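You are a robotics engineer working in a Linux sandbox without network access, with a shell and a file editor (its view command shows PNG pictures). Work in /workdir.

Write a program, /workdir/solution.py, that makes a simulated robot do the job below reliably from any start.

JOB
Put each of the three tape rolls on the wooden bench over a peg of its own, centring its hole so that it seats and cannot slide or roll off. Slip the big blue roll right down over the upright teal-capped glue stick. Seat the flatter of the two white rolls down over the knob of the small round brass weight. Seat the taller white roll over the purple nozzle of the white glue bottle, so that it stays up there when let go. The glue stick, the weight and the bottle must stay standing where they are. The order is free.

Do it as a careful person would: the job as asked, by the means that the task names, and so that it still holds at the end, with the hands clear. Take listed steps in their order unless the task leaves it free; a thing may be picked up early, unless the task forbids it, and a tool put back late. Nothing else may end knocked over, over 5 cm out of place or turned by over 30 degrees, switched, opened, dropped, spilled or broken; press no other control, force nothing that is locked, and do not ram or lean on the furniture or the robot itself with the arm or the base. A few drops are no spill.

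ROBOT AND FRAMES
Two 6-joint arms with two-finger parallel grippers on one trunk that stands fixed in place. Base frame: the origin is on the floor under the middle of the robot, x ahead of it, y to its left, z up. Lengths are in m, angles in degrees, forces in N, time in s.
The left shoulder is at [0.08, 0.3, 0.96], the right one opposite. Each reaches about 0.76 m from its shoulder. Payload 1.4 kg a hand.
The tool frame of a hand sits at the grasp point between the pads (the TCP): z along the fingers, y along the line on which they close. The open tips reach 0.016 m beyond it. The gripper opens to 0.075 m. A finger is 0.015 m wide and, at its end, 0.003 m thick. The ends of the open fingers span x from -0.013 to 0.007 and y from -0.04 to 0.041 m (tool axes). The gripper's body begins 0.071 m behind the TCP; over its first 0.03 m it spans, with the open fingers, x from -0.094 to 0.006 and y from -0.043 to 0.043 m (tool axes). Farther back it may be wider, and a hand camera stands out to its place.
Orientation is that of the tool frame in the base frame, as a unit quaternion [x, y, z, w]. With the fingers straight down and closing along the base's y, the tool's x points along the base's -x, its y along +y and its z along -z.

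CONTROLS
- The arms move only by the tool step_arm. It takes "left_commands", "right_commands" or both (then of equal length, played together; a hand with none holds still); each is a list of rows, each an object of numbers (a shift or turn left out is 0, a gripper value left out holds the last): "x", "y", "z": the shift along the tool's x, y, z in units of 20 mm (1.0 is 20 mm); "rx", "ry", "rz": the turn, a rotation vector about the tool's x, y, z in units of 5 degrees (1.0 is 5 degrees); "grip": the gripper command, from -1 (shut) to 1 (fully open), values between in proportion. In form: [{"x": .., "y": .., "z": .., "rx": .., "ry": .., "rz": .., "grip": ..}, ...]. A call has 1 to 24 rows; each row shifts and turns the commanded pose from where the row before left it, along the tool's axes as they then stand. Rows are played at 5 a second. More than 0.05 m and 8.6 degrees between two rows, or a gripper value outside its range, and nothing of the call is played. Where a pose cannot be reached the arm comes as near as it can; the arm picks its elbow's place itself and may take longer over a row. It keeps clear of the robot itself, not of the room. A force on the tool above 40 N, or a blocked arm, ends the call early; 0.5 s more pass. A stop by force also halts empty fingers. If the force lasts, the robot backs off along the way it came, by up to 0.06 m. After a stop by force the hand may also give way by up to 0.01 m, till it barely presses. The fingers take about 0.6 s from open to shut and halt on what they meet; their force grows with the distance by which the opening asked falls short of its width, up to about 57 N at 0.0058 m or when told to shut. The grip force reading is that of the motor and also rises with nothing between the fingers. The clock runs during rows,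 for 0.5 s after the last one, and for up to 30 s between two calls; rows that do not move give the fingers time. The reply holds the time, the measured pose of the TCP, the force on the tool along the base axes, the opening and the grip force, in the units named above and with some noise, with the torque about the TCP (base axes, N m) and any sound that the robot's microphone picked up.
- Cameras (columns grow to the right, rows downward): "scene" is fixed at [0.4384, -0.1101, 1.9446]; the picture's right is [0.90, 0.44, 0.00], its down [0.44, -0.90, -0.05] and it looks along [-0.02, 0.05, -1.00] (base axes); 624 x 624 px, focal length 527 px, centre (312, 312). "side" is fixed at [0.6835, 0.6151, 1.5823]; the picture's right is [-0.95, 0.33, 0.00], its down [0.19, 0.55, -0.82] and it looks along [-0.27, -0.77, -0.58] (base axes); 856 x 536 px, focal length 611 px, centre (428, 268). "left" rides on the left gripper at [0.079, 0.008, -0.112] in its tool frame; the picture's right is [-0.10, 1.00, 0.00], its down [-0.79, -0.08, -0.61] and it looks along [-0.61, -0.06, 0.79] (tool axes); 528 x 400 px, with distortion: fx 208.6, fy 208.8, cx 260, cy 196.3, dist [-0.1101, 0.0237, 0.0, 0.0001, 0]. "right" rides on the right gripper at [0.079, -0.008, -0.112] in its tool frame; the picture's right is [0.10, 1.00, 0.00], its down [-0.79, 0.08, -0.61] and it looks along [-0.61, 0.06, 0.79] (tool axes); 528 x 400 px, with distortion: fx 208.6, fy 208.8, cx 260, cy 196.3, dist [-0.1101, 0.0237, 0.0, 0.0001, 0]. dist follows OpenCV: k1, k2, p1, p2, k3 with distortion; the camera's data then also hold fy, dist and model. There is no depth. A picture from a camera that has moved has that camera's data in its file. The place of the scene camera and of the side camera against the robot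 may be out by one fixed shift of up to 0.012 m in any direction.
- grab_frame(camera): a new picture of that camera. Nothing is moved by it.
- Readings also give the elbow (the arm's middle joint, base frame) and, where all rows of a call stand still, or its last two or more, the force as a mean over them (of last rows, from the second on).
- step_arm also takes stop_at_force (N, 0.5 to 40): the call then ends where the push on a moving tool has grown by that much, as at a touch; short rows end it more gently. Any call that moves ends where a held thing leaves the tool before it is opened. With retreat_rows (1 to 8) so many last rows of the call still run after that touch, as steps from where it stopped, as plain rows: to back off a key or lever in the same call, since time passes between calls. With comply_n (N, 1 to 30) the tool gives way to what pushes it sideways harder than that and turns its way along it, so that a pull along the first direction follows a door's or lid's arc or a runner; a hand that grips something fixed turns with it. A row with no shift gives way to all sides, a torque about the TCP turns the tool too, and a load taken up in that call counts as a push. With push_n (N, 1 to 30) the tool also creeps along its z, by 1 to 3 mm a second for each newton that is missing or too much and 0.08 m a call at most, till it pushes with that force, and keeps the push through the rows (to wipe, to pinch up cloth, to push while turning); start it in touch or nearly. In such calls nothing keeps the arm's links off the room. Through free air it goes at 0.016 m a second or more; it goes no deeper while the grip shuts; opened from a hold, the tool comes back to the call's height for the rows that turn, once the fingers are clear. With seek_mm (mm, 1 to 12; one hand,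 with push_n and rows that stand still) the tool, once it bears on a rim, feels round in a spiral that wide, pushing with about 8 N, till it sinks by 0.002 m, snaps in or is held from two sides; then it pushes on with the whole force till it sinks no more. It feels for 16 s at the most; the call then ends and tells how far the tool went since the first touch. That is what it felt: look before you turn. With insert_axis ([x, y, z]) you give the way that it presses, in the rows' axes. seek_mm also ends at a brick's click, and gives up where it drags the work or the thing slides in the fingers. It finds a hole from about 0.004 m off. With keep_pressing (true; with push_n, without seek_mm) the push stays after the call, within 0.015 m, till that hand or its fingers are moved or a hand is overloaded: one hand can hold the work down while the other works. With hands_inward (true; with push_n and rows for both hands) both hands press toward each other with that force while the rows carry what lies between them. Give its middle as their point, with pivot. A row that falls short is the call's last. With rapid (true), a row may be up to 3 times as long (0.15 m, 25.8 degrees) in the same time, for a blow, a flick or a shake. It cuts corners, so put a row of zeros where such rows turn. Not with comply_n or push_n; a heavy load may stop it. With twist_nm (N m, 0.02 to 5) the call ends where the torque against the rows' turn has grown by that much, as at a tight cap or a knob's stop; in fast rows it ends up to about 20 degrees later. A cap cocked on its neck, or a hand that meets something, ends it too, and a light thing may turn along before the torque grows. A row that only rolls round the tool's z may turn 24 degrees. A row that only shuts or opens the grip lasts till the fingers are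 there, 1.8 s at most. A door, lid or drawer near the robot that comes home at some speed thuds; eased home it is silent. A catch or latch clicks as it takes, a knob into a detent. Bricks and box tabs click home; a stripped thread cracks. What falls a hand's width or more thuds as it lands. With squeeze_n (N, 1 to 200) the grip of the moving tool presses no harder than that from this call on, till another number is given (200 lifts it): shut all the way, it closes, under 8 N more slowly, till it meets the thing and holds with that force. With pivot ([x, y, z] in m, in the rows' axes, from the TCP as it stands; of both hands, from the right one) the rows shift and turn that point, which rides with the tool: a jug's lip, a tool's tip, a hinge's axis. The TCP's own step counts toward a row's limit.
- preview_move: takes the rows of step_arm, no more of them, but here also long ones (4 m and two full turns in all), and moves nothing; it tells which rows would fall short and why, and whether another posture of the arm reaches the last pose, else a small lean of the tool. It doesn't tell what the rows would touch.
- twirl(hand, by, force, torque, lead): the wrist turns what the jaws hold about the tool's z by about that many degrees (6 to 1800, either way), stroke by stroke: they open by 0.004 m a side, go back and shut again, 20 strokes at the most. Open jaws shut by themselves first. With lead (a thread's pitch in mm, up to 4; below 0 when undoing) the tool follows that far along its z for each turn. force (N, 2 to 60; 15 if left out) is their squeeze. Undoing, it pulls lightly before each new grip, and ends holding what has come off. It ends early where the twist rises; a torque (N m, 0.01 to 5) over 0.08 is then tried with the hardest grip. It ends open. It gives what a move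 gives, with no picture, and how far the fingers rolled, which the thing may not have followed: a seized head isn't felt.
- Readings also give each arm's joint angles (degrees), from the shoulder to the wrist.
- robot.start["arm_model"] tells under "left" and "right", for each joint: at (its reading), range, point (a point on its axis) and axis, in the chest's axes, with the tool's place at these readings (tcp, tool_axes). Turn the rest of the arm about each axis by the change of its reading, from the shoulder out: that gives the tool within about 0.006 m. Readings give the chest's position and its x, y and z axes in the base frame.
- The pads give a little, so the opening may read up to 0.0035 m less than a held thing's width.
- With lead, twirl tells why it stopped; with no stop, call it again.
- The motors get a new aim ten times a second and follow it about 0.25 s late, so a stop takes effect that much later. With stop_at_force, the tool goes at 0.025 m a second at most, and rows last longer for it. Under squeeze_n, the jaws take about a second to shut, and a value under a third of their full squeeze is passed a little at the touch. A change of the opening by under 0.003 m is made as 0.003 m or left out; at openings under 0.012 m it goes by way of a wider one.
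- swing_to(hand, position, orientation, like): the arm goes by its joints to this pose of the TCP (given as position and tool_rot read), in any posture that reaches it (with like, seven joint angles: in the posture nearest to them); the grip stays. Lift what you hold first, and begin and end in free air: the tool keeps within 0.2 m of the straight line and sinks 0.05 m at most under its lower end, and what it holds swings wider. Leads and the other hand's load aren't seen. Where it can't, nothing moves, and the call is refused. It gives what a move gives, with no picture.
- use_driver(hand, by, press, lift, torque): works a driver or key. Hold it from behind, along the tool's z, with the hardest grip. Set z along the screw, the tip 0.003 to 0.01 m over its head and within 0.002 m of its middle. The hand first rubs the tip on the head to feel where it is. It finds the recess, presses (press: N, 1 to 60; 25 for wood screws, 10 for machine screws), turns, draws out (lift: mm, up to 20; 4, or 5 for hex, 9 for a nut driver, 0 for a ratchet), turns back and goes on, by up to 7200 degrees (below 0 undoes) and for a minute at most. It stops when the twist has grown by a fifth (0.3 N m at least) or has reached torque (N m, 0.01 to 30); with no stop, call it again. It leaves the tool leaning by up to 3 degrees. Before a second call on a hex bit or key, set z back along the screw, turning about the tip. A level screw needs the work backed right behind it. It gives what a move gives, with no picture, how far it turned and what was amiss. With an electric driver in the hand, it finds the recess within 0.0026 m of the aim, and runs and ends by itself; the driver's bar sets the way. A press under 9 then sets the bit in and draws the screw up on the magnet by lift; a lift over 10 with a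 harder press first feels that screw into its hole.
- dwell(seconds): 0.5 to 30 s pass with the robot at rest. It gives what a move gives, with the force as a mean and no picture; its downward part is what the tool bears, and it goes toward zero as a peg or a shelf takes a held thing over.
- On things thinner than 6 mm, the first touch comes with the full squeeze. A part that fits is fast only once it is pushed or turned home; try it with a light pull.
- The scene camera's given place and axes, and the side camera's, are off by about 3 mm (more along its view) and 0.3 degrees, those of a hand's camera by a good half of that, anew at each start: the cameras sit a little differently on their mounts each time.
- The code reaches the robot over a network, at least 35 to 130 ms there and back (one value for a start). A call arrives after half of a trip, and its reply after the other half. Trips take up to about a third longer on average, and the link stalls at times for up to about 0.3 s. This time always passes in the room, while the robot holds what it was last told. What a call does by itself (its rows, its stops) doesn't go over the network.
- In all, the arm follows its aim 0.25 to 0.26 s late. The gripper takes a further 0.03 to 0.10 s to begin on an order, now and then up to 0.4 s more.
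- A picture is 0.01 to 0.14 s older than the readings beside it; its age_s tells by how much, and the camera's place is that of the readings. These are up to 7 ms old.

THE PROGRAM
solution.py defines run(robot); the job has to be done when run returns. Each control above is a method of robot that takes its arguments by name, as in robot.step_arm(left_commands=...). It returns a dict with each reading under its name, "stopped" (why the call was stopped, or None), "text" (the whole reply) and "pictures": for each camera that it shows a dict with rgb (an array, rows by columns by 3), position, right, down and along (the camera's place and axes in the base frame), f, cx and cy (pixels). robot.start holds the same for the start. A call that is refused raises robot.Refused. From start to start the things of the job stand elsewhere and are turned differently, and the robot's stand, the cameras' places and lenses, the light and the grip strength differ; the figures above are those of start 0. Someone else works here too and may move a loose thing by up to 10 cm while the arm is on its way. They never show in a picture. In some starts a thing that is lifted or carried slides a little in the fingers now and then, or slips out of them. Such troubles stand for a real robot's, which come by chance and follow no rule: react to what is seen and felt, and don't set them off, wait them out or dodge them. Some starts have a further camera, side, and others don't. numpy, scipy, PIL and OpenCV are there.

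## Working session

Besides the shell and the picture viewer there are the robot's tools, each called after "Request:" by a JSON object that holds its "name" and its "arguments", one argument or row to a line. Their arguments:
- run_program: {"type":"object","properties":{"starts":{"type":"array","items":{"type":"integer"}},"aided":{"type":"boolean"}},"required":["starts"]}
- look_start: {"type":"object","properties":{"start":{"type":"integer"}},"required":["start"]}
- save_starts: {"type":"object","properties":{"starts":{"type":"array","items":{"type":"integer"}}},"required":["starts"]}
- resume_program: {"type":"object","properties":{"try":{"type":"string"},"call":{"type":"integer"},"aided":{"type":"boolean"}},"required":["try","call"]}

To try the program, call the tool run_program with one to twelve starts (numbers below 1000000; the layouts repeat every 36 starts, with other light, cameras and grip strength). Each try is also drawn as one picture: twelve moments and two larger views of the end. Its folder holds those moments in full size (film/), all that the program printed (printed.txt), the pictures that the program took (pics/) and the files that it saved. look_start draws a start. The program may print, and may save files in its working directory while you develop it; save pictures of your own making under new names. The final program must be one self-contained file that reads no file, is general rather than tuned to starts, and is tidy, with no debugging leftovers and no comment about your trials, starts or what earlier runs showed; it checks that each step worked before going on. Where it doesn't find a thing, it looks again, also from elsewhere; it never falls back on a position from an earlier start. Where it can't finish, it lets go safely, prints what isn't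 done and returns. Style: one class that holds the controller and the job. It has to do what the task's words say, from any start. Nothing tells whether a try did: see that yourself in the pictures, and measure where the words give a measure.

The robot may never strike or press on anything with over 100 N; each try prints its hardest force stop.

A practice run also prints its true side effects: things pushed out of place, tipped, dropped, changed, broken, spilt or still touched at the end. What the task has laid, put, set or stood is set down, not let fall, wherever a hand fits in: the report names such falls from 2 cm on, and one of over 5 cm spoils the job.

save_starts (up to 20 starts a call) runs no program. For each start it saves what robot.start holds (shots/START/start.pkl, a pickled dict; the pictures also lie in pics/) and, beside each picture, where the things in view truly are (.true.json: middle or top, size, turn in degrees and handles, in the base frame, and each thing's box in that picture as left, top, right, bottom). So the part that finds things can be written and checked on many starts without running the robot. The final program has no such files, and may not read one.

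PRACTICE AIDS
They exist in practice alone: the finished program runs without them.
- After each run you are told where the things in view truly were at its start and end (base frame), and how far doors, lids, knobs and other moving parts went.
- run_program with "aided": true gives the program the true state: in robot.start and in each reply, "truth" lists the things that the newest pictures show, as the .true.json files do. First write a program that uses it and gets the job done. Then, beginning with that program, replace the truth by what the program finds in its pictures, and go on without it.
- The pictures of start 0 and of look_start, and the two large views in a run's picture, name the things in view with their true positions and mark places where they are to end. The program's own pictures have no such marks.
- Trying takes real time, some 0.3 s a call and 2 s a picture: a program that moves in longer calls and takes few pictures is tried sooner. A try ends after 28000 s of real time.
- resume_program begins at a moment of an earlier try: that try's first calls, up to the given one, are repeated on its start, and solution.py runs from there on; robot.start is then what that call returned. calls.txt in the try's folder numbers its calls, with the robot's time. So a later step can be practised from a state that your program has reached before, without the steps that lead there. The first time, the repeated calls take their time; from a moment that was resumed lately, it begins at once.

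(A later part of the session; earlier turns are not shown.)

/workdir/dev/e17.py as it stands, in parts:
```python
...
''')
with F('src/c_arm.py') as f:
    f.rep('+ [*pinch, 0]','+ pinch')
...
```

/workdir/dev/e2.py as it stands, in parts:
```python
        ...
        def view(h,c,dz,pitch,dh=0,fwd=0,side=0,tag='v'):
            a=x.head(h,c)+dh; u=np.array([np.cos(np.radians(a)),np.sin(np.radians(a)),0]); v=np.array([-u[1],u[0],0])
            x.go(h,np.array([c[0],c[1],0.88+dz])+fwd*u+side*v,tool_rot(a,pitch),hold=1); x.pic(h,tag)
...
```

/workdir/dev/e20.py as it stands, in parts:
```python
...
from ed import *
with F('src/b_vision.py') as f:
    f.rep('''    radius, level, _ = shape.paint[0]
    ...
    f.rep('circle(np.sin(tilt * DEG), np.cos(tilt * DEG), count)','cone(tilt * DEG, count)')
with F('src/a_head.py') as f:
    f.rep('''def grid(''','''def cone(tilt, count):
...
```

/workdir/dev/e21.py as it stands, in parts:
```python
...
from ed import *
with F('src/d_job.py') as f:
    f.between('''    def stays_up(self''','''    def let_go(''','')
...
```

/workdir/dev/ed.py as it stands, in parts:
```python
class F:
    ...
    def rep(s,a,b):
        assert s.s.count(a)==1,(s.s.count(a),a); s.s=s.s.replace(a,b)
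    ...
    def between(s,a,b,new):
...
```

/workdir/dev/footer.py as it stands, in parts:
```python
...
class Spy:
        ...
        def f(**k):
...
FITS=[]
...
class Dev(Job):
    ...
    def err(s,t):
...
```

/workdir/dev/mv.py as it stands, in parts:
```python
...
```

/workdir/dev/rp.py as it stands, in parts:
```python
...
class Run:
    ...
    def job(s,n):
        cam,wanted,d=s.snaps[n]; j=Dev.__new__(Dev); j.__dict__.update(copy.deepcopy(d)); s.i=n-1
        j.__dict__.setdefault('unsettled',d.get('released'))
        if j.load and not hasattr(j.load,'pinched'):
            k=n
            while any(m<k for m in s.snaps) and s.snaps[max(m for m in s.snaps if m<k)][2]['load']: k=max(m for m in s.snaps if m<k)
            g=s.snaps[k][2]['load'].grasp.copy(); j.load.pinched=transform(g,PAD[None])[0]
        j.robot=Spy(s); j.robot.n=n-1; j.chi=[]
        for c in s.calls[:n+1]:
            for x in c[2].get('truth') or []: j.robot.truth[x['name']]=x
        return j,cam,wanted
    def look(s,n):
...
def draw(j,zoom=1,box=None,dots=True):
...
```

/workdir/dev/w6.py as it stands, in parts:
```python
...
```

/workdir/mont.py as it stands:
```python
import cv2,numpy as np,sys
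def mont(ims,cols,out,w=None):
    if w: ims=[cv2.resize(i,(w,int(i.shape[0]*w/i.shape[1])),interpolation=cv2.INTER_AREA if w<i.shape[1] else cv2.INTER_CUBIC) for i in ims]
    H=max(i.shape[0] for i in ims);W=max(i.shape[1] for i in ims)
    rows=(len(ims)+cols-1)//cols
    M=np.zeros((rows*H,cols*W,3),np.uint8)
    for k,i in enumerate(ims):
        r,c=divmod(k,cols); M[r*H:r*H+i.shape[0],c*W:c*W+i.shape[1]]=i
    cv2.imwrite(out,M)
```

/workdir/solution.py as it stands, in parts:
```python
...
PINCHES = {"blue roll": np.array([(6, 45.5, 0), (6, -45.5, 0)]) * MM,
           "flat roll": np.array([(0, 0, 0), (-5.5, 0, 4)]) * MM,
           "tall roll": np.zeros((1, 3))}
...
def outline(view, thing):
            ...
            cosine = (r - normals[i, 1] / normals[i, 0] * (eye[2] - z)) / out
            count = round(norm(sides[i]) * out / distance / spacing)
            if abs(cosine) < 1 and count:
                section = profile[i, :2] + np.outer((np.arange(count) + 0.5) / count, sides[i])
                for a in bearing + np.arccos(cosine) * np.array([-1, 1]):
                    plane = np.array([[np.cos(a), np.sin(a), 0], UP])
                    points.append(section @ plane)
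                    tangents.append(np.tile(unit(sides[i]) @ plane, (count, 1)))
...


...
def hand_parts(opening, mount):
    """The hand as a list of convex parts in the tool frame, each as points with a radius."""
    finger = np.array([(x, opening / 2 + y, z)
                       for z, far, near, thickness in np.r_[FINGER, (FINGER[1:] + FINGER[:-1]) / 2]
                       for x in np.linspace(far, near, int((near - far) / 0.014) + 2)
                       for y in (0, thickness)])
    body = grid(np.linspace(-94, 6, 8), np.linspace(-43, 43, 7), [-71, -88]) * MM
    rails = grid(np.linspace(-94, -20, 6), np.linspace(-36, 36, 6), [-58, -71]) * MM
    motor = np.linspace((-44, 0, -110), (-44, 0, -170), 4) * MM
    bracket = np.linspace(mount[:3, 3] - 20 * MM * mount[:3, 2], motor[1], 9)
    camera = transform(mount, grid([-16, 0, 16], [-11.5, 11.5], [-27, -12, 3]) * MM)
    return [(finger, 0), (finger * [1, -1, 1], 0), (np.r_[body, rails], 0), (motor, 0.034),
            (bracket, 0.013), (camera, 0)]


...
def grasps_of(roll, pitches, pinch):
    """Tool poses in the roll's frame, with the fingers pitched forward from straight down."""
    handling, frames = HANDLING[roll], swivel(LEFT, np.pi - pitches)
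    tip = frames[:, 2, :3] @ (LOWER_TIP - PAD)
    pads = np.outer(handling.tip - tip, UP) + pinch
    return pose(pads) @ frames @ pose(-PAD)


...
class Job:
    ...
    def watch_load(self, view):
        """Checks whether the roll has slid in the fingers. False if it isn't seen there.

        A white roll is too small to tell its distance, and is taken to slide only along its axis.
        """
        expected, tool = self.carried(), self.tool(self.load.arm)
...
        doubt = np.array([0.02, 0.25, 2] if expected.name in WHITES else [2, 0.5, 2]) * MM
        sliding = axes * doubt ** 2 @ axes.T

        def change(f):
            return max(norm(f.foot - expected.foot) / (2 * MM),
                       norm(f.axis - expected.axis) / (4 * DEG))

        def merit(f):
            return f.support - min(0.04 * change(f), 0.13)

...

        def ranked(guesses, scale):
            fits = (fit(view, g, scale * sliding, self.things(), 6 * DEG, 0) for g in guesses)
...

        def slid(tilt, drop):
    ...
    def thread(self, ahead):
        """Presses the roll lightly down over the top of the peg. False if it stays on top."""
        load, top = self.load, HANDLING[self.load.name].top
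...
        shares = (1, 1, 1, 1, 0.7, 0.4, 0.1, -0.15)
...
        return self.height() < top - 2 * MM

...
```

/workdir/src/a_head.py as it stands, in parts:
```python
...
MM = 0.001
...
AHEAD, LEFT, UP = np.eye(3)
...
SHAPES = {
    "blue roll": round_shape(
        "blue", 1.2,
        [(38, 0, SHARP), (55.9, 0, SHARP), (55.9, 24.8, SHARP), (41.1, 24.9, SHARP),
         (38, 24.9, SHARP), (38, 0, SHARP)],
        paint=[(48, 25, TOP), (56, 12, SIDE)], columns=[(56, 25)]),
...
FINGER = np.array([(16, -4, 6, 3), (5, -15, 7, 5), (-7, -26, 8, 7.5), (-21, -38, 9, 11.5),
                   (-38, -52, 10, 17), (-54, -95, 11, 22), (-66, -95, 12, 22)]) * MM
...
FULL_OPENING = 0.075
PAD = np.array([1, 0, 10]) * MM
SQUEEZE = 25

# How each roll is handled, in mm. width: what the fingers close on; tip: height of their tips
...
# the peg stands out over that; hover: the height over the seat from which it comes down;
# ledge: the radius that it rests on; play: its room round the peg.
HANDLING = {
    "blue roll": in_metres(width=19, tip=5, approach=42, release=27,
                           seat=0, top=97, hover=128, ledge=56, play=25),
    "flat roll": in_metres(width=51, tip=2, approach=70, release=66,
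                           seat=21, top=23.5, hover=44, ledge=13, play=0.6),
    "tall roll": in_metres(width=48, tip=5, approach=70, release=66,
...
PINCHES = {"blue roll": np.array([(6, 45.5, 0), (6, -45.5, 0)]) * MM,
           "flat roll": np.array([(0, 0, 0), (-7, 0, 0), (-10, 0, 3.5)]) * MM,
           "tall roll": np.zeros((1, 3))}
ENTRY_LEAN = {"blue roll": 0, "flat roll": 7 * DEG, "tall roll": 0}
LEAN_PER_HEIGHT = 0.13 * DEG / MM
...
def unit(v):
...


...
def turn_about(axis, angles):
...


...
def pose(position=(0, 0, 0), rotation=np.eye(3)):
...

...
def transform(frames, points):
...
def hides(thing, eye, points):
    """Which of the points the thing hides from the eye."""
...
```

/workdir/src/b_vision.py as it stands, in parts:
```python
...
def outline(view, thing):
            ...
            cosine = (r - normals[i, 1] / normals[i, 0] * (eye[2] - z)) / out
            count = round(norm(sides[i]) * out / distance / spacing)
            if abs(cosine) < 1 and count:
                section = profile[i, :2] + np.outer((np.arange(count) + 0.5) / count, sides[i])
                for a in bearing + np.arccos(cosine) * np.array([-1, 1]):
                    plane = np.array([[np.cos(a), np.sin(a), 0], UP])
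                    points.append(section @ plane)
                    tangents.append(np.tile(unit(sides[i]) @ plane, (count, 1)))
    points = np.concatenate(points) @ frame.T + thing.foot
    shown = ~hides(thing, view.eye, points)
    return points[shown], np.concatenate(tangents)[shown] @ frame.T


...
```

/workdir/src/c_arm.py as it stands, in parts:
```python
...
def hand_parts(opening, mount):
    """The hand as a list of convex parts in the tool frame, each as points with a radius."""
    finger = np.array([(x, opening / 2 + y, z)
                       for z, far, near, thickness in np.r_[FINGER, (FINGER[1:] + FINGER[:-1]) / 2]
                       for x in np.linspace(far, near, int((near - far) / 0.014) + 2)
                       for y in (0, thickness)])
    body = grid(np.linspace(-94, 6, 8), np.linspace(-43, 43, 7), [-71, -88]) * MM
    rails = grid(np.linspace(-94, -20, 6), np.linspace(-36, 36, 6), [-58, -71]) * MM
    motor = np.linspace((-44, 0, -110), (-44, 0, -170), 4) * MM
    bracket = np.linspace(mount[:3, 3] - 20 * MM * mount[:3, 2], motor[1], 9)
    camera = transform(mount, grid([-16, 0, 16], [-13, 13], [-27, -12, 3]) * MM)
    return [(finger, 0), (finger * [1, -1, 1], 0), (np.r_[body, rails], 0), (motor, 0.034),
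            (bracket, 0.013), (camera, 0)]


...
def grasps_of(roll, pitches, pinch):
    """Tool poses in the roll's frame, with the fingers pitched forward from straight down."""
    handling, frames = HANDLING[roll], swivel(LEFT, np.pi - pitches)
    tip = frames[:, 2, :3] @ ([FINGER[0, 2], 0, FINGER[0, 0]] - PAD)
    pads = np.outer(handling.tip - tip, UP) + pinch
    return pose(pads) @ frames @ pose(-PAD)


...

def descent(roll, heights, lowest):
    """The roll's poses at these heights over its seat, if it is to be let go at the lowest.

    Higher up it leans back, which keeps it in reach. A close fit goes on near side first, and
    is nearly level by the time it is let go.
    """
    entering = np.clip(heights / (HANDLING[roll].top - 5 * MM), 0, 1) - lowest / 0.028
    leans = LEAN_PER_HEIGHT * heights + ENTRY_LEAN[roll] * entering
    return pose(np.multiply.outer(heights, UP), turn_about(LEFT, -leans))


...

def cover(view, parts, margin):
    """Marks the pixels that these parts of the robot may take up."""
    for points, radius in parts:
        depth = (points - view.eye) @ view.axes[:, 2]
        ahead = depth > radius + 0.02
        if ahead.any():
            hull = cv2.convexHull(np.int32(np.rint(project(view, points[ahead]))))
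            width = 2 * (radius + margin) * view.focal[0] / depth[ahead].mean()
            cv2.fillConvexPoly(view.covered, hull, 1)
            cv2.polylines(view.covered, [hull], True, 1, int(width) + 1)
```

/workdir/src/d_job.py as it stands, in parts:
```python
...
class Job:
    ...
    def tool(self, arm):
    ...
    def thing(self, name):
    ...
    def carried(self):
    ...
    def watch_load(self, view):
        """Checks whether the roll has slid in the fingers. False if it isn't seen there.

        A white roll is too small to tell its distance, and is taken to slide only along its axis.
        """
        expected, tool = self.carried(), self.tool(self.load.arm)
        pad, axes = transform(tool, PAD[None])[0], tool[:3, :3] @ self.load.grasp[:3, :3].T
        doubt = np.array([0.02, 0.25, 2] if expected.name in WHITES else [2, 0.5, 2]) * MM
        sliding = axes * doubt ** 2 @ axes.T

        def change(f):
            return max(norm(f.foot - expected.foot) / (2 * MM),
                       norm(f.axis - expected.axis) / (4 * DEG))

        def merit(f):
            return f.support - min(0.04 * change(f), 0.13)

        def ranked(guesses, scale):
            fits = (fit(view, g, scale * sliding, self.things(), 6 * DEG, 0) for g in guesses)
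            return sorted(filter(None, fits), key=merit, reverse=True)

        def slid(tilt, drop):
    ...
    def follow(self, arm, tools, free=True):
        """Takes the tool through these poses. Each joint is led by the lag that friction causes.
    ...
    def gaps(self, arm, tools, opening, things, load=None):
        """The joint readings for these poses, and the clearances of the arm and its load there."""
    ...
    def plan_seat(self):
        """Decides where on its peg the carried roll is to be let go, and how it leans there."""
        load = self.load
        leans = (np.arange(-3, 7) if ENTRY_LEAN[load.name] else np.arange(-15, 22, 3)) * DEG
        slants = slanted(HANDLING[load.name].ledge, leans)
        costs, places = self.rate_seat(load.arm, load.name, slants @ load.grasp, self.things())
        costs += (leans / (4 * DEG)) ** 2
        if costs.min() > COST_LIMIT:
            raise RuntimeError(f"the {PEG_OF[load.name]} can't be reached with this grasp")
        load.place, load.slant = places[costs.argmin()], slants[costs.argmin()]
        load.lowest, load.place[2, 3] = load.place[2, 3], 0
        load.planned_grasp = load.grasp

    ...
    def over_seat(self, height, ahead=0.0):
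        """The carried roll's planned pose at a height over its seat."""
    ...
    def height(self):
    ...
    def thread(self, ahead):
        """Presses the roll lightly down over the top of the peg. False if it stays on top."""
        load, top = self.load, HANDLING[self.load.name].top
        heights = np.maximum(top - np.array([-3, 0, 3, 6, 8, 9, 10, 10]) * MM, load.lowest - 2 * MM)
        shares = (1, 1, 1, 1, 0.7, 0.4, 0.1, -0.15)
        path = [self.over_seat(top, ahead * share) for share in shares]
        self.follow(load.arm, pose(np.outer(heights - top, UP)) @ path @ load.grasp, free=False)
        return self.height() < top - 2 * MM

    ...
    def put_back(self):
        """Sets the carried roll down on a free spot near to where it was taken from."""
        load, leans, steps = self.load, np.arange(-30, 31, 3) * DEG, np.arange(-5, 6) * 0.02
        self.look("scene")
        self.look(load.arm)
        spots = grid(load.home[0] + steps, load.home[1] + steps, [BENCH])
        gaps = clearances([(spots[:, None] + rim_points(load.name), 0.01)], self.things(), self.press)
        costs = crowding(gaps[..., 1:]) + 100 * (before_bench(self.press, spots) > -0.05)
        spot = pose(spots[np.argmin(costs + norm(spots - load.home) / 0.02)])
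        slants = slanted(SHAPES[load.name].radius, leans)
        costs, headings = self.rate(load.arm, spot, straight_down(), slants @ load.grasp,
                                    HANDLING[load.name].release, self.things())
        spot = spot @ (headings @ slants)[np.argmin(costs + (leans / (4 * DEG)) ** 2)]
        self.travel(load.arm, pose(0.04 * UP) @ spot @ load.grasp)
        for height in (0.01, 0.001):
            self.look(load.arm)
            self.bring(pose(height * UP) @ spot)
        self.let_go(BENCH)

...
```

```bash
cd /workdir && export OMP_NUM_THREADS=1 && cat > dev/w10.py <<'E'
import sys; sys.path+=['/workdir/dev']
from rp import *
r=Run('023_start440'); ims=[]
g0=r.snaps[22][2]['load'].grasp
for n in (22,25,30):
    j,cam,w=r.job(n); j.load.grasp=g0; s=j.look(cam,w); j.seen=s.seen; j.load.grasp=g0; c=j.carried()
    print(n,j.err(c),[('%.0f'%((f.foot-c.foot)[2]*1e3),'%.2f'%f.support) for g,f in FITS if f and g.name=='flat roll'])
    ims.append(draw(j,4,(195,125,130,90),False)); ims.append(draw(j,4,(195,125,130,90)))
mont(ims[::2]+ims[1::2],3,'/workdir/v/a.png',520)
E
python3 dev/w10.py
```

```text
22 [10.3 -2.3 -0.3] [('-1', '0.56'), ('7', '0.24'), ('0', '0.32'), ('-3', '0.33'), ('-2', '0.31'), ('-1', '0.39'), ('-6', '0.28'), ('-7', '0.32'), ('3', '0.55'), ('-11', '0.59'), ('-11', '0.71'), ('7', '0.24'), ('-12', '0.66'), ('-12', '0.67'), ('3', '0.42'), ('-15', '0.50'), ('-22', '0.47'), ('4', '0.43'), ('-16', '0.34'), ('-18', '0.36'), ('-1', '0.39'), ('-3', '0.40'), ('-23', '0.44'), ('-11', '0.71'), ('-12', '0.71'), ('-12', '0.64'), ('-11', '0.71'), ('3', '0.54'), ('-12', '0.70'), ('-11', '0.71'), ('-11', '0.70')]
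25 [10.7 -3.8  0.2] [('1', '0.83'), ('1', '0.81')]
30 [10.5 -3.2 -0.1] [('-0', '0.78'), ('7', '0.21')]
```

View /workdir/v/a.png

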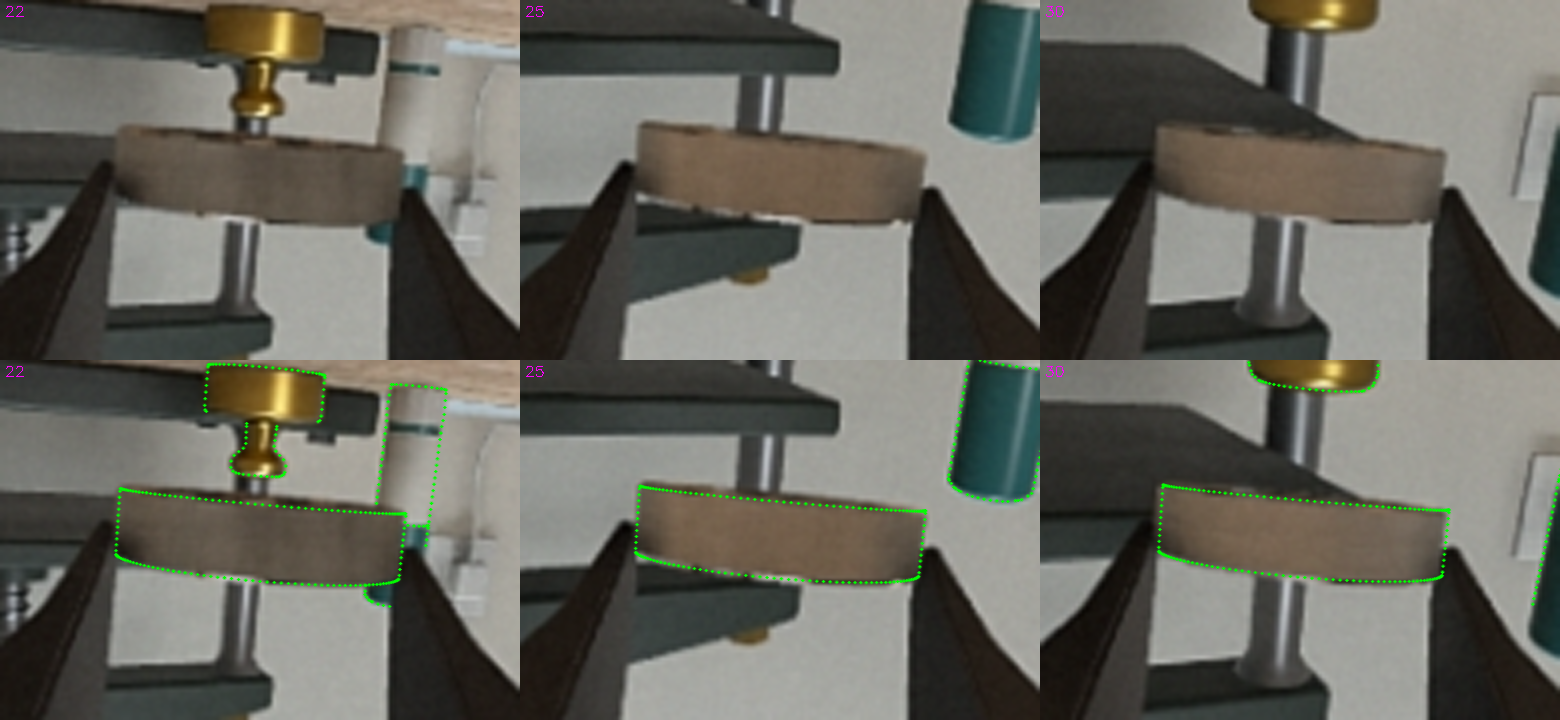

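```bash
cd /workdir && export OMP_NUM_THREADS=1 && cat > dev/w11.py <<'E'
import sys; sys.path+=['/workdir/dev']
from rp import *
o=[]
for d in sorted(sum([glob.glob('/workdir/runs/%s*'%a) for a in sys.argv[1:]],[])):
    r=Run(os.path.basename(d))
    for n,arm,q0,c0,want,q,c,load in r.moves:
        m=min([x for x in r.snaps if x>n] or [max(r.snaps)]); j=r.job(m)[0]; g=[]
        for x in (q,want):
            j.hands[arm].joints=x; T=j.tool(arm); g.append(j.gaps(arm,T,.06,[])[1][-2:,0]*1e3)
        if min(g[0].min(),g[1].min())<0: o.append((g[0].min(),os.path.basename(d),n,load,g[0],g[1],r.calls[n][2][arm+'_wrist_force'][2]))
for x in sorted(o,key=lambda x:x[0])[:16]: print(*x[1:])
E
python3 dev/w11.py 017 020 021 022 023
```

```text
017_start8 105 blue roll [-6.9 -8.9] [9.8 7.7] -2.7
023_start368 64 flat roll [-1.1 -4.1] [-1.8 -4.7] -1.4
023_start404 35 flat roll [-0.9 -3.8] [-2.6 -5.4] -0.5
017_start8 36 flat roll [-0.5 -3.6] [-1.6 -4.7] 0.2
021_start152 30 flat roll [-0.7 -3.6] [-4.6 -7.4] 1.7
021_start188 29 flat roll [-0.8 -3.6] [-5.2 -8. ] 1.8
017_start8 38 flat roll [-0.3 -3.4] [-2.  -5.1] -0.8
021_start224 30 flat roll [-0.4 -3.2] [-4.7 -7.6] 0.1
023_start476 29 flat roll [-0.2 -3.1] [-2.6 -5.5] -1.0
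023_start440 135 flat roll [-0.2 -3.1] [-1.5 -4.4] 0.7
017_start8 43 flat roll [ 0.1 -2.8] [ -8.3 -11.2] 3.1
021_start116 28 flat roll [ 0.4 -2.5] [-4.7 -7.6] 0.8
023_start296 52 flat roll [ 0.4 -2.4] [-1.3 -4.2] 0.5
017_start8 31 flat roll [ 0.7 -2.3] [4.9 1.9] 0.8
017_start8 57 flat roll [ 0.6 -2.3] [-2.  -4.8] -1.9
017_start8 37 flat roll [ 1.  -2.1] [-1.9 -5. ] 0.6
```

```bash
cd /workdir && export OMP_NUM_THREADS=1 && cat dev/h1.py | head -40; cat dev/h2.py | head -40
```

```text
# caches in-hand looks
import sys; sys.path+=['/workdir/dev']
from rp import *
import multiprocessing as mp
def go(name):
    if os.path.exists(f'/workdir/cache/{name}.pkl'): return
    r=Run(name); eps=[]; prev=None
    for n in sorted(r.snaps):
        cam,w,d=r.snaps[n]; load=d['load']
        if load and not prev: eps.append([])
        prev=load
        if load and load.arm==cam:
            j,cam,w=r.job(n); l0=copy.deepcopy(j.load); j.watch_load=lambda v:True; seen=j.look(cam,w).seen; Dev.snaps.clear(); LOG.clear()
            v=j.view; T={x['name']:x for x in r.calls[n][2]['truth']}
            if NAMES[load.name] not in T: continue
            p=j.thing(PEG_OF[load.name]); pe=p.foot+p.shape.height/2*UP-j.robot.truth[NAMES[p.name]]['centre']
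            eps[-1].append(dict(run=name,n=n,file=r.file[n],view={k:getattr(v,k) for k in ('eye','axes','focal','centre','dist','camera')},covered=np.packbits(v.covered),wood=j.wood[cam],tool=j.tool(cam),things=j.things(),load=l0,truth=T[NAMES[load.name]],pe=pe,peg=p.foot,pegseen=p.name in seen,opening=j.hands[cam].opening))
    pickle.dump([e for e in eps if e],open(f'/workdir/cache/{name}.pkl','wb'))
if __name__=='__main__':
    cv2.setNumThreads(1)
    with mp.Pool(2) as p: p.map(go,[os.path.basename(d) for a in sys.argv[1:] for d in sorted(glob.glob('/workdir/runs/'+a+'*'))],1)
# runs watch_load over the cache
import sys; sys.path+=['/workdir/dev']
from rp import *
import multiprocessing as mp
class J(Job):
    def __init__(s): pass
    def tool(s,arm): return s.x['tool']
    def things(s,but=None): return s.x['things']
def view_of(x):
    rgb=np.ascontiguousarray(cv2.imread(x['file'])[...,::-1]); v=Record(rgb=rgb,covered=np.unpackbits(x['covered']).reshape(rgb.shape[:2]),**x['view']); analyse(v,x['wood']); return v
def go(ep):
    j=J(); j.load=copy.deepcopy(ep[0]['load']); out=[]
    for x in ep:
        j.x=x; FITS.clear(); t0=time.time()
        ok=True if 'none' in sys.argv else j.watch_load(view_of(x))
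        c=j.carried(); e=c.foot+c.axis*c.shape.height/2-x['truth']['centre']-x['pe']; a=unit(np.cross(x['tool'][:3,1],UP)); tt=x['truth']['tilt']
        out.append(dict(tag=x['run'].replace('_start','_')[1:]+'#%d'%x['n'],name=c.name,ok=ok,near=norm((c.foot-x['peg'])[:2])<.03 and x['pegseen'],e=np.r_[np.array([e@a,e@np.cross(UP,a),e[2]])*1e3,tilt_of(c.axis)/DEG-min(tt,180-tt)],nf=len(FITS),sup=max([f.support for g,f in FITS if f],default=0)))
    return out
if __name__=='__main__':
    cv2.setNumThreads(1)
    eps=sum((pickle.load(open(f,'rb')) for f in sorted(glob.glob('/workdir/cache/*.pkl'))),[])
    names=[n for n in PEG_OF if n[:4] in sys.argv] or list(PEG_OF)
    with mp.Pool(2) as p: R=sum(p.map(go,[e for e in eps if e[0]['load'].name in names],1),[])
    for n in names:
        L=[x for x in R if x['name']==n]; N=[x for x in L if x['near']]; E=np.array([x['e'] for x in N]); m=np.median(E,0)
        print(n,len(L),len(N),'wide',sum(x['nf']>4 for x in L),'unseen',[x['tag'] for x in L if not x['ok']][:6],'\n  median',m,'std',E.std(0).round(2).tolist(),'p90',np.percentile(np.abs(E-m),90,axis=0))
        for k in range(4):
            w={}
            for i in np.argsort(-np.abs(E-m)[:,k]): w.setdefault(N[i]['tag'].split('#')[0],'%s %.1f'%(N[i]['tag'],E[i,k]))
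            print('    ',' | '.join(list(w.values())[:5]))
```

```bash
cd /workdir && export OMP_NUM_THREADS=1 && sed -i "s/        j.__dict__.setdefault('unsettled',d.get('released'))/        j.__dict__.setdefault('unsettled',d.get('released')); j.__dict__.setdefault('handled',set(PEG_OF))/" dev/rp.py && time python3 dev/h1.py 020 021 023 && time python3 dev/h2.py && cat > dev/e22.py <<'E'
import sys; sys.path+=['/workdir/dev']
from ed import *
with F('src/a_head.py') as f:
    f.rep('(-7, 0, 0), (-10, 0, 3.5)','(-5.5, 0, 4)')
with F('src/c_arm.py') as f:
    f.rep('[-13, 13]','[-11.5, 11.5]')
with F('src/b_vision.py') as f:
    f.rep('''    points = np.concatenate(points) @ frame.T + thing.foot
    shown = ~hides(thing, view.eye, points)
    return points[shown], np.concatenate(tangents)[shown] @ frame.T
''','''    points, tangents = np.concatenate(points), np.concatenate(tangents)
    end_on = np.abs((unit(points - eye) * tangents).sum(1)) > 0.96
    points = points @ frame.T + thing.foot
    shown = ~hides(thing, view.eye, points) & ~(end_on & (tangents[:, 2] == 0))
    return points[shown], tangents[shown] @ frame.T
''')
with F('src/d_job.py') as f:
    f.rep('''            return sorted(filter(None, fits), key=merit, reverse=True)
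''','''            return sorted(filter(gripped, fits), key=merit, reverse=True)
''')
    f.rep('''        def ranked(guesses''','''        def gripped(f):
            return f and (tip - f.foot) @ f.axis < f.shape.height

        def ranked(guesses''')
    f.rep('''        pad, axes = transform(tool, PAD[None])[0], tool[:3, :3] @ self.load.grasp[:3, :3].T
''','''        pad, tip = transform(tool, np.array([PAD, LOWER_TIP]))
        axes = tool[:3, :3] @ self.load.grasp[:3, :3].T
''')
    f.between('''        heights = np.maximum(top''','''        return self.height() < top''','''        heights = np.maximum(top - np.array([-3, 0, 3, 6, 8, 9, 10, 10]) * MM, load.lowest)
        shares = (1, 1, 1, 1, 0.7, 0.4, 0.1, -0.15)
        leaning = np.maximum(heights, top - 6 * MM)
        path = [self.over_seat(height, ahead * share) for height, share in zip(leaning, shares)]
        self.follow(load.arm, pose(np.outer(heights - leaning, UP)) @ path @ load.grasp, free=False)
''')
with F('src/a_head.py') as f:
    f.rep('''PAD = np.array([1, 0, 10]) * MM
''','''PAD = np.array([1, 0, 10]) * MM
LOWER_TIP = np.array([6, 0, 16]) * MM
''')
with F('src/c_arm.py') as f:
    f.rep('([FINGER[0, 2], 0, FINGER[0, 0]] - PAD)','(LOWER_TIP - PAD)')
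E
python3 dev/e22.py && python3 build.py && python3 dev/h2.py
```

```text
blue roll 339 179 wide 8 unseen [] 
  median [-0.1 -0.2 -0.7 -0.2] std [1.15, 0.71, 0.83, 1.03] p90 [1.9 1.1 1.1 1.9]
     23_368#115 2.7 | 21_116#55 2.6 | 20_55#25 -2.9 | 20_52#26 2.5 | 23_440#159 2.5
     12_20#56 -2.3 | 23_224#41 1.9 | 20_55#25 1.7 | 14_35#24 1.6 | 12_21#26 1.6
     23_368#120 -4.0 | 20_58#55 -4.0 | 23_440#162 -3.4 | 17_41#24 -3.2 | 21_116#55 -3.1
     20_58#58 -4.6 | 20_57#24 -4.3 | 23_368#120 -4.0 | 23_440#162 -3.8 | 23_296#83 -3.3
flat roll 384 213 wide 25 unseen ['23_440#30', '23_440#34', '23_440#38', '23_440#42', '23_440#46', '23_440#55'] 
  median [-0.1 -0.  -0.3  0. ] std [1.23, 0.52, 2.4, 1.01] p90 [1.6 0.7 1.3 1.4]
     23_440#59 5.3 | 19_24#64 -2.9 | 20_55#64 -2.4 | 21_116#24 -2.0 | 12_24#28 1.6
     19_15#132 2.7 | 16_44#24 -2.3 | 17_8#39 1.6 | 23_440#127 1.4 | 20_53#27 1.1
     23_440#50 -11.6 | 20_53#29 2.0 | 20_56#27 1.7 | 20_51#89 -2.3 | 12_21#54 1.5
     20_60#24 -3.9 | 23_440#34 3.9 | 20_53#27 -3.4 | 19_23#46 -3.2 | 19_15#166 2.1
tall roll 335 175 wide 40 unseen ['21_116#79', '21_152#80', '21_188#100', '23_224#68', '23_260#81', '23_296#108'] 
  median [-0.3 -0.1 -0.3  0.1] std [1.1, 0.43, 0.68, 0.7] p90 [1.7 0.7 1.1 1.1]
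     21_64#95 3.4 | 19_23#118 -3.2 | 20_55#106 2.5 | 20_50#29 -2.9 | 21_61#101 1.9
     17_45#96 1.3 | 21_116#84 -1.5 | 21_67#89 1.1 | 21_65#55 -1.3 | 12_24#87 -1.2
     20_57#84 -2.6 | 23_404#96 -2.4 | 14_31#81 1.2 | 21_64#98 -1.8 | 12_20#87 1.0
     12_25#89 3.5 | 21_64#98 -1.8 | 23_368#152 -1.6 | 19_22#68 -1.5 | 12_22#93 1.6
blue roll 339 179 wide 9 unseen [] 
  median [-0.2 -0.1 -0.7 -0.2] std [1.16, 0.74, 1.03, 1.24] p90 [1.9 1.2 1.8 2.1]
     20_52#26 2.5 | 21_116#55 2.4 | 23_368#115 2.3 | 19_18#27 -2.6 | 12_25#26 -2.6
     23_224#41 2.3 | 14_35#26 2.2 | 19_22#124 2.1 | 12_20#56 -2.2 | 12_21#26 1.6
     20_57#27 -6.1 | 23_368#120 -4.3 | 20_58#55 -4.1 | 23_440#162 -3.5 | 17_37#55 -3.2
     20_57#27 -6.2 | 20_58#58 -4.7 | 23_368#120 -4.3 | 23_440#162 -4.1 | 23_296#83 -3.3
flat roll 384 213 wide 18 unseen [] 
  median [-0.1 -0.  -0.3  0. ] std [0.81, 0.52, 0.67, 0.82] p90 [1.4 0.7 1.1 0.7]
     19_24#64 -2.9 | 20_55#64 -2.4 | 21_116#24 -2.0 | 12_24#28 1.6 | 20_53#27 -1.7
     19_15#132 2.7 | 16_44#24 -2.3 | 17_8#39 1.6 | 23_440#127 1.4 | 20_53#27 1.1
     20_53#29 2.0 | 20_56#27 1.7 | 20_51#89 -2.3 | 12_21#54 1.5 | 21_188#24 1.4
     19_15#161 6.3 | 16_8#51 3.9 | 20_53#27 -3.4 | 20_60#26 -2.5 | 12_21#54 -1.9
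tall roll 335 175 wide 35 unseen ['21_116#79', '21_152#80', '21_188#100', '23_224#68', '23_260#81', '23_296#108'] 
  median [-0.3 -0.1 -0.4  0. ] std [1.09, 0.43, 0.72, 0.76] p90 [1.7 0.7 1.1 1.3]
     21_64#95 3.5 | 19_23#118 -3.2 | 20_50#29 -2.9 | 20_55#106 2.1 | 21_61#101 1.9
     17_45#96 1.3 | 21_116#84 -1.5 | 21_67#89 1.1 | 21_65#55 -1.3 | 12_24#87 -1.2
     20_55#106 -3.6 | 20_57#84 -2.6 | 23_404#96 -2.4 | 12_27#90 -2.1 | 14_31#81 1.2
     12_27#90 -4.3 | 12_25#89 2.6 | 20_55#106 -1.7 | 12_22#93 1.8 | 12_28#83 1.7
real	1m6.904s
user	2m9.029s
sys	0m1.651s

real	2m37.924s
user	4m42.118s
sys	0m14.829s
```

```bash
cd /workdir && export OMP_NUM_THREADS=1 && cat > dev/e23.py <<'E'
import sys; sys.path+=['/workdir/dev']
from ed import *
with F('src/b_vision.py') as f:
    f.between('''    points, tangents = np.concatenate(points), np''','''def picture_normals''','''    points = np.concatenate(points) @ frame.T + thing.foot
    shown = ~hides(thing, view.eye, points)
    return points[shown], np.concatenate(tangents)[shown] @ frame.T


''')
E
python3 dev/e23.py && python3 build.py && python3 dev/h2.py flat && python3 dev/w6.py 021_224 021_116 021_152 021_188; python3 dev/lg.sh 023_start368 108 128 | grep -v STEP | cut -c1-150; python3 dev/mv.py 023_start368
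```

```text
flat roll 384 213 wide 15 unseen [] 
  median [-0.1 -0.  -0.3 -0. ] std [0.81, 0.52, 0.66, 0.72] p90 [1.4 0.7 1.1 1. ]
     19_24#64 -2.9 | 20_55#64 -2.4 | 21_116#24 -2.0 | 12_24#28 1.6 | 20_53#27 -1.7
     19_15#132 2.7 | 16_44#24 -2.3 | 17_8#39 1.6 | 23_440#127 1.4 | 20_53#27 1.1
     20_53#29 2.0 | 20_56#27 1.7 | 20_51#89 -2.3 | 12_21#54 1.5 | 19_15#166 1.4
     20_60#24 -3.9 | 20_53#27 -3.4 | 19_23#46 -3.2 | 19_15#166 2.1 | 12_21#54 -1.9
021_224 cost 78 pitch 65 [-5.5 -0.  13.1] ['h17 l4.4 e14 g1', 'h21 l5.5 e19 g1', 'h24 l5.9 e19 g3', 'h31 l6.8 e21 g7'] 1s
021_116 cost 80 pitch 65 [-5.5 -0.  13.1] ['h17 l4.4 e13 g0', 'h21 l5.5 e18 g1', 'h24 l5.9 e19 g3', 'h31 l6.8 e20 g7'] 1s
021_152 cost 79 pitch 65 [-5.5  0.  13.1] ['h17 l4.4 e13 g1', 'h21 l5.5 e18 g2', 'h24 l5.9 e18 g3', 'h31 l6.8 e20 g8'] 1s
021_188 cost 82 pitch 65 [-5.5  0.  13.1] ['h17 l4.4 e12 g0', 'h21 l5.5 e17 g1', 'h24 l5.9 e18 g3', 'h31 l6.8 e20 g7'] 1s

#108 L glue:.92/1/.6 blue:1.00/1/.9 in [15.2 -45.1 10.8] p52.7 s.3 t23.1 rel [-11.7 12.7 138.2] err [11.3 -5.5 -.2] [9.9 -4.3 .5]
#109 L 3 [-.3 -1. -16.8] off [.5 .3 -.1]
#110 L 1 [-.4 -.1 -6.2] off [-0. -.4 -.1]
#111 L glue:.93/.9/.8 blue:1.00/1/.9 in [15.2 -45.1 10.8] p52.7 s.3 t20.0 rel [-13.8 11.7 114.9] err [11.8 -4.6 -.3] [9.9 -4.3 .5]
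#112 L 8 [.8 .7 -22.2] off [-0. -.2 11.2]
#113 L 4 [0. 0. 29.3] off [-.7 .1 -1.5]
#114 scene glue:1.00/1/.3
#115 L glue:.94/.9/.6 blue:.98/1/.8 in [17. -44.9 13.5] p52.6 s-.3 t23.0 rel [-10.4 12.3 129.5] err [12.5 -5.1 -3.] [9.8 -4.3 .5]
#116 L 3 [-2.8 -1.2 3.8] off [.9 -.5 -1.1]
#117 L glue:.92/1/.6 blue:.96/1/.8 in [17. -44.9 13.5] p52.6 s-.3 t22.2 rel [-12.7 11.7 131.9] err [12.5 -5.6 -2.4] [9.8 -4.2 .5]
#118 L 2 [-.1 .3 -11.] off [-1. .1 4.8]
#119 L 2 [1.1 .1 -11.3] off [-.6 .4 .4]
#120 L glue:.90/.9/.8 blue:.96/1/.8 in [17. -44.9 13.5] p52.6 s-.3 t20.0 rel [-15.2 10.8 114.7] err [11.4 -4.4 -3.5] [9.9 -4.2 .5]
#121 L 8 [1.6 1.8 -21.7] off [-.1 -.6 5.8]
#122 L 5 [2.6 1.2 -39.1] off [-.7 -.5 -1.7]
#123 L 4 [2.3 .6 -30.5] off [.5 .1 -7.3]
#124 L 2 [.1 -.1 -8.] off [-2.9 -.3 -6.6]
#125 grip L {'grip': -.28} .0266
#126 L 8 [0. 0. 60.] off [2.4 -.1 18.3]
#127 L blue:.90/1/.3 glue:.94/.9/.8 0,1,8,3,29,0,18
#128 L 11 [0. 0. 83.] off [-.5 .1 12.1]
023_start368 #18-19G narrow [32 11  0] t0 hand 48 | #35-36G narrow [23  5  0] t0 hand 38
```

```bash
cd /workdir && export OMP_NUM_THREADS=1 && cat > dev/e24.py <<'E'
import sys; sys.path+=['/workdir/dev']
from ed import *
with F('src/c_arm.py') as f:
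    f.rep('def descent(','''def leaning(roll, heights, leans):
    """Poses of a roll at these heights, leant back by these angles."""
    shifts = np.multiply.outer(HANDLING[roll].pivot * np.sin(leans), AHEAD)
    return pose(np.multiply.outer(heights, UP) + shifts, turn_about(LEFT, -leans))


def descent(''')
    f.between('''    leans = LEAN_PER_HEIGHT * heights''','def cover(','''    return leaning(roll, heights, LEAN_PER_HEIGHT * heights + ENTRY_LEAN[roll] * entering)


def slanted(roll, radius, leans):
    """Poses of a roll that leans back by these angles and rests on its edge at this radius."""
    return leaning(roll, radius * np.abs(np.sin(leans)), leans)


''')
with F('src/d_job.py') as f:
    f.rep('slanted(HANDLING','slanted(load.name, HANDLING')
    f.rep('slanted(SHAPES','slanted(load.name, SHAPES')
with F('src/a_head.py') as f:
    f.rep('play: its room round the peg.','play: its room round the peg; pivot: the height in its\n# hole about which it is leant.')
    f.rep('play=25)','play=25, pivot=12)'); f.rep('play=0.6)','play=0.6, pivot=0)'); f.rep('play=5)','play=5, pivot=0)')
E
python3 dev/e24.py && python3 build.py && python3 dev/t13.py 8
```

```text
8 f R c69 p64 l4 e19 g34/4 d17 | b L c37 p51 l6 o16 e25 g15/4 | t R c8 p75 e36 g28/39 20s
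```

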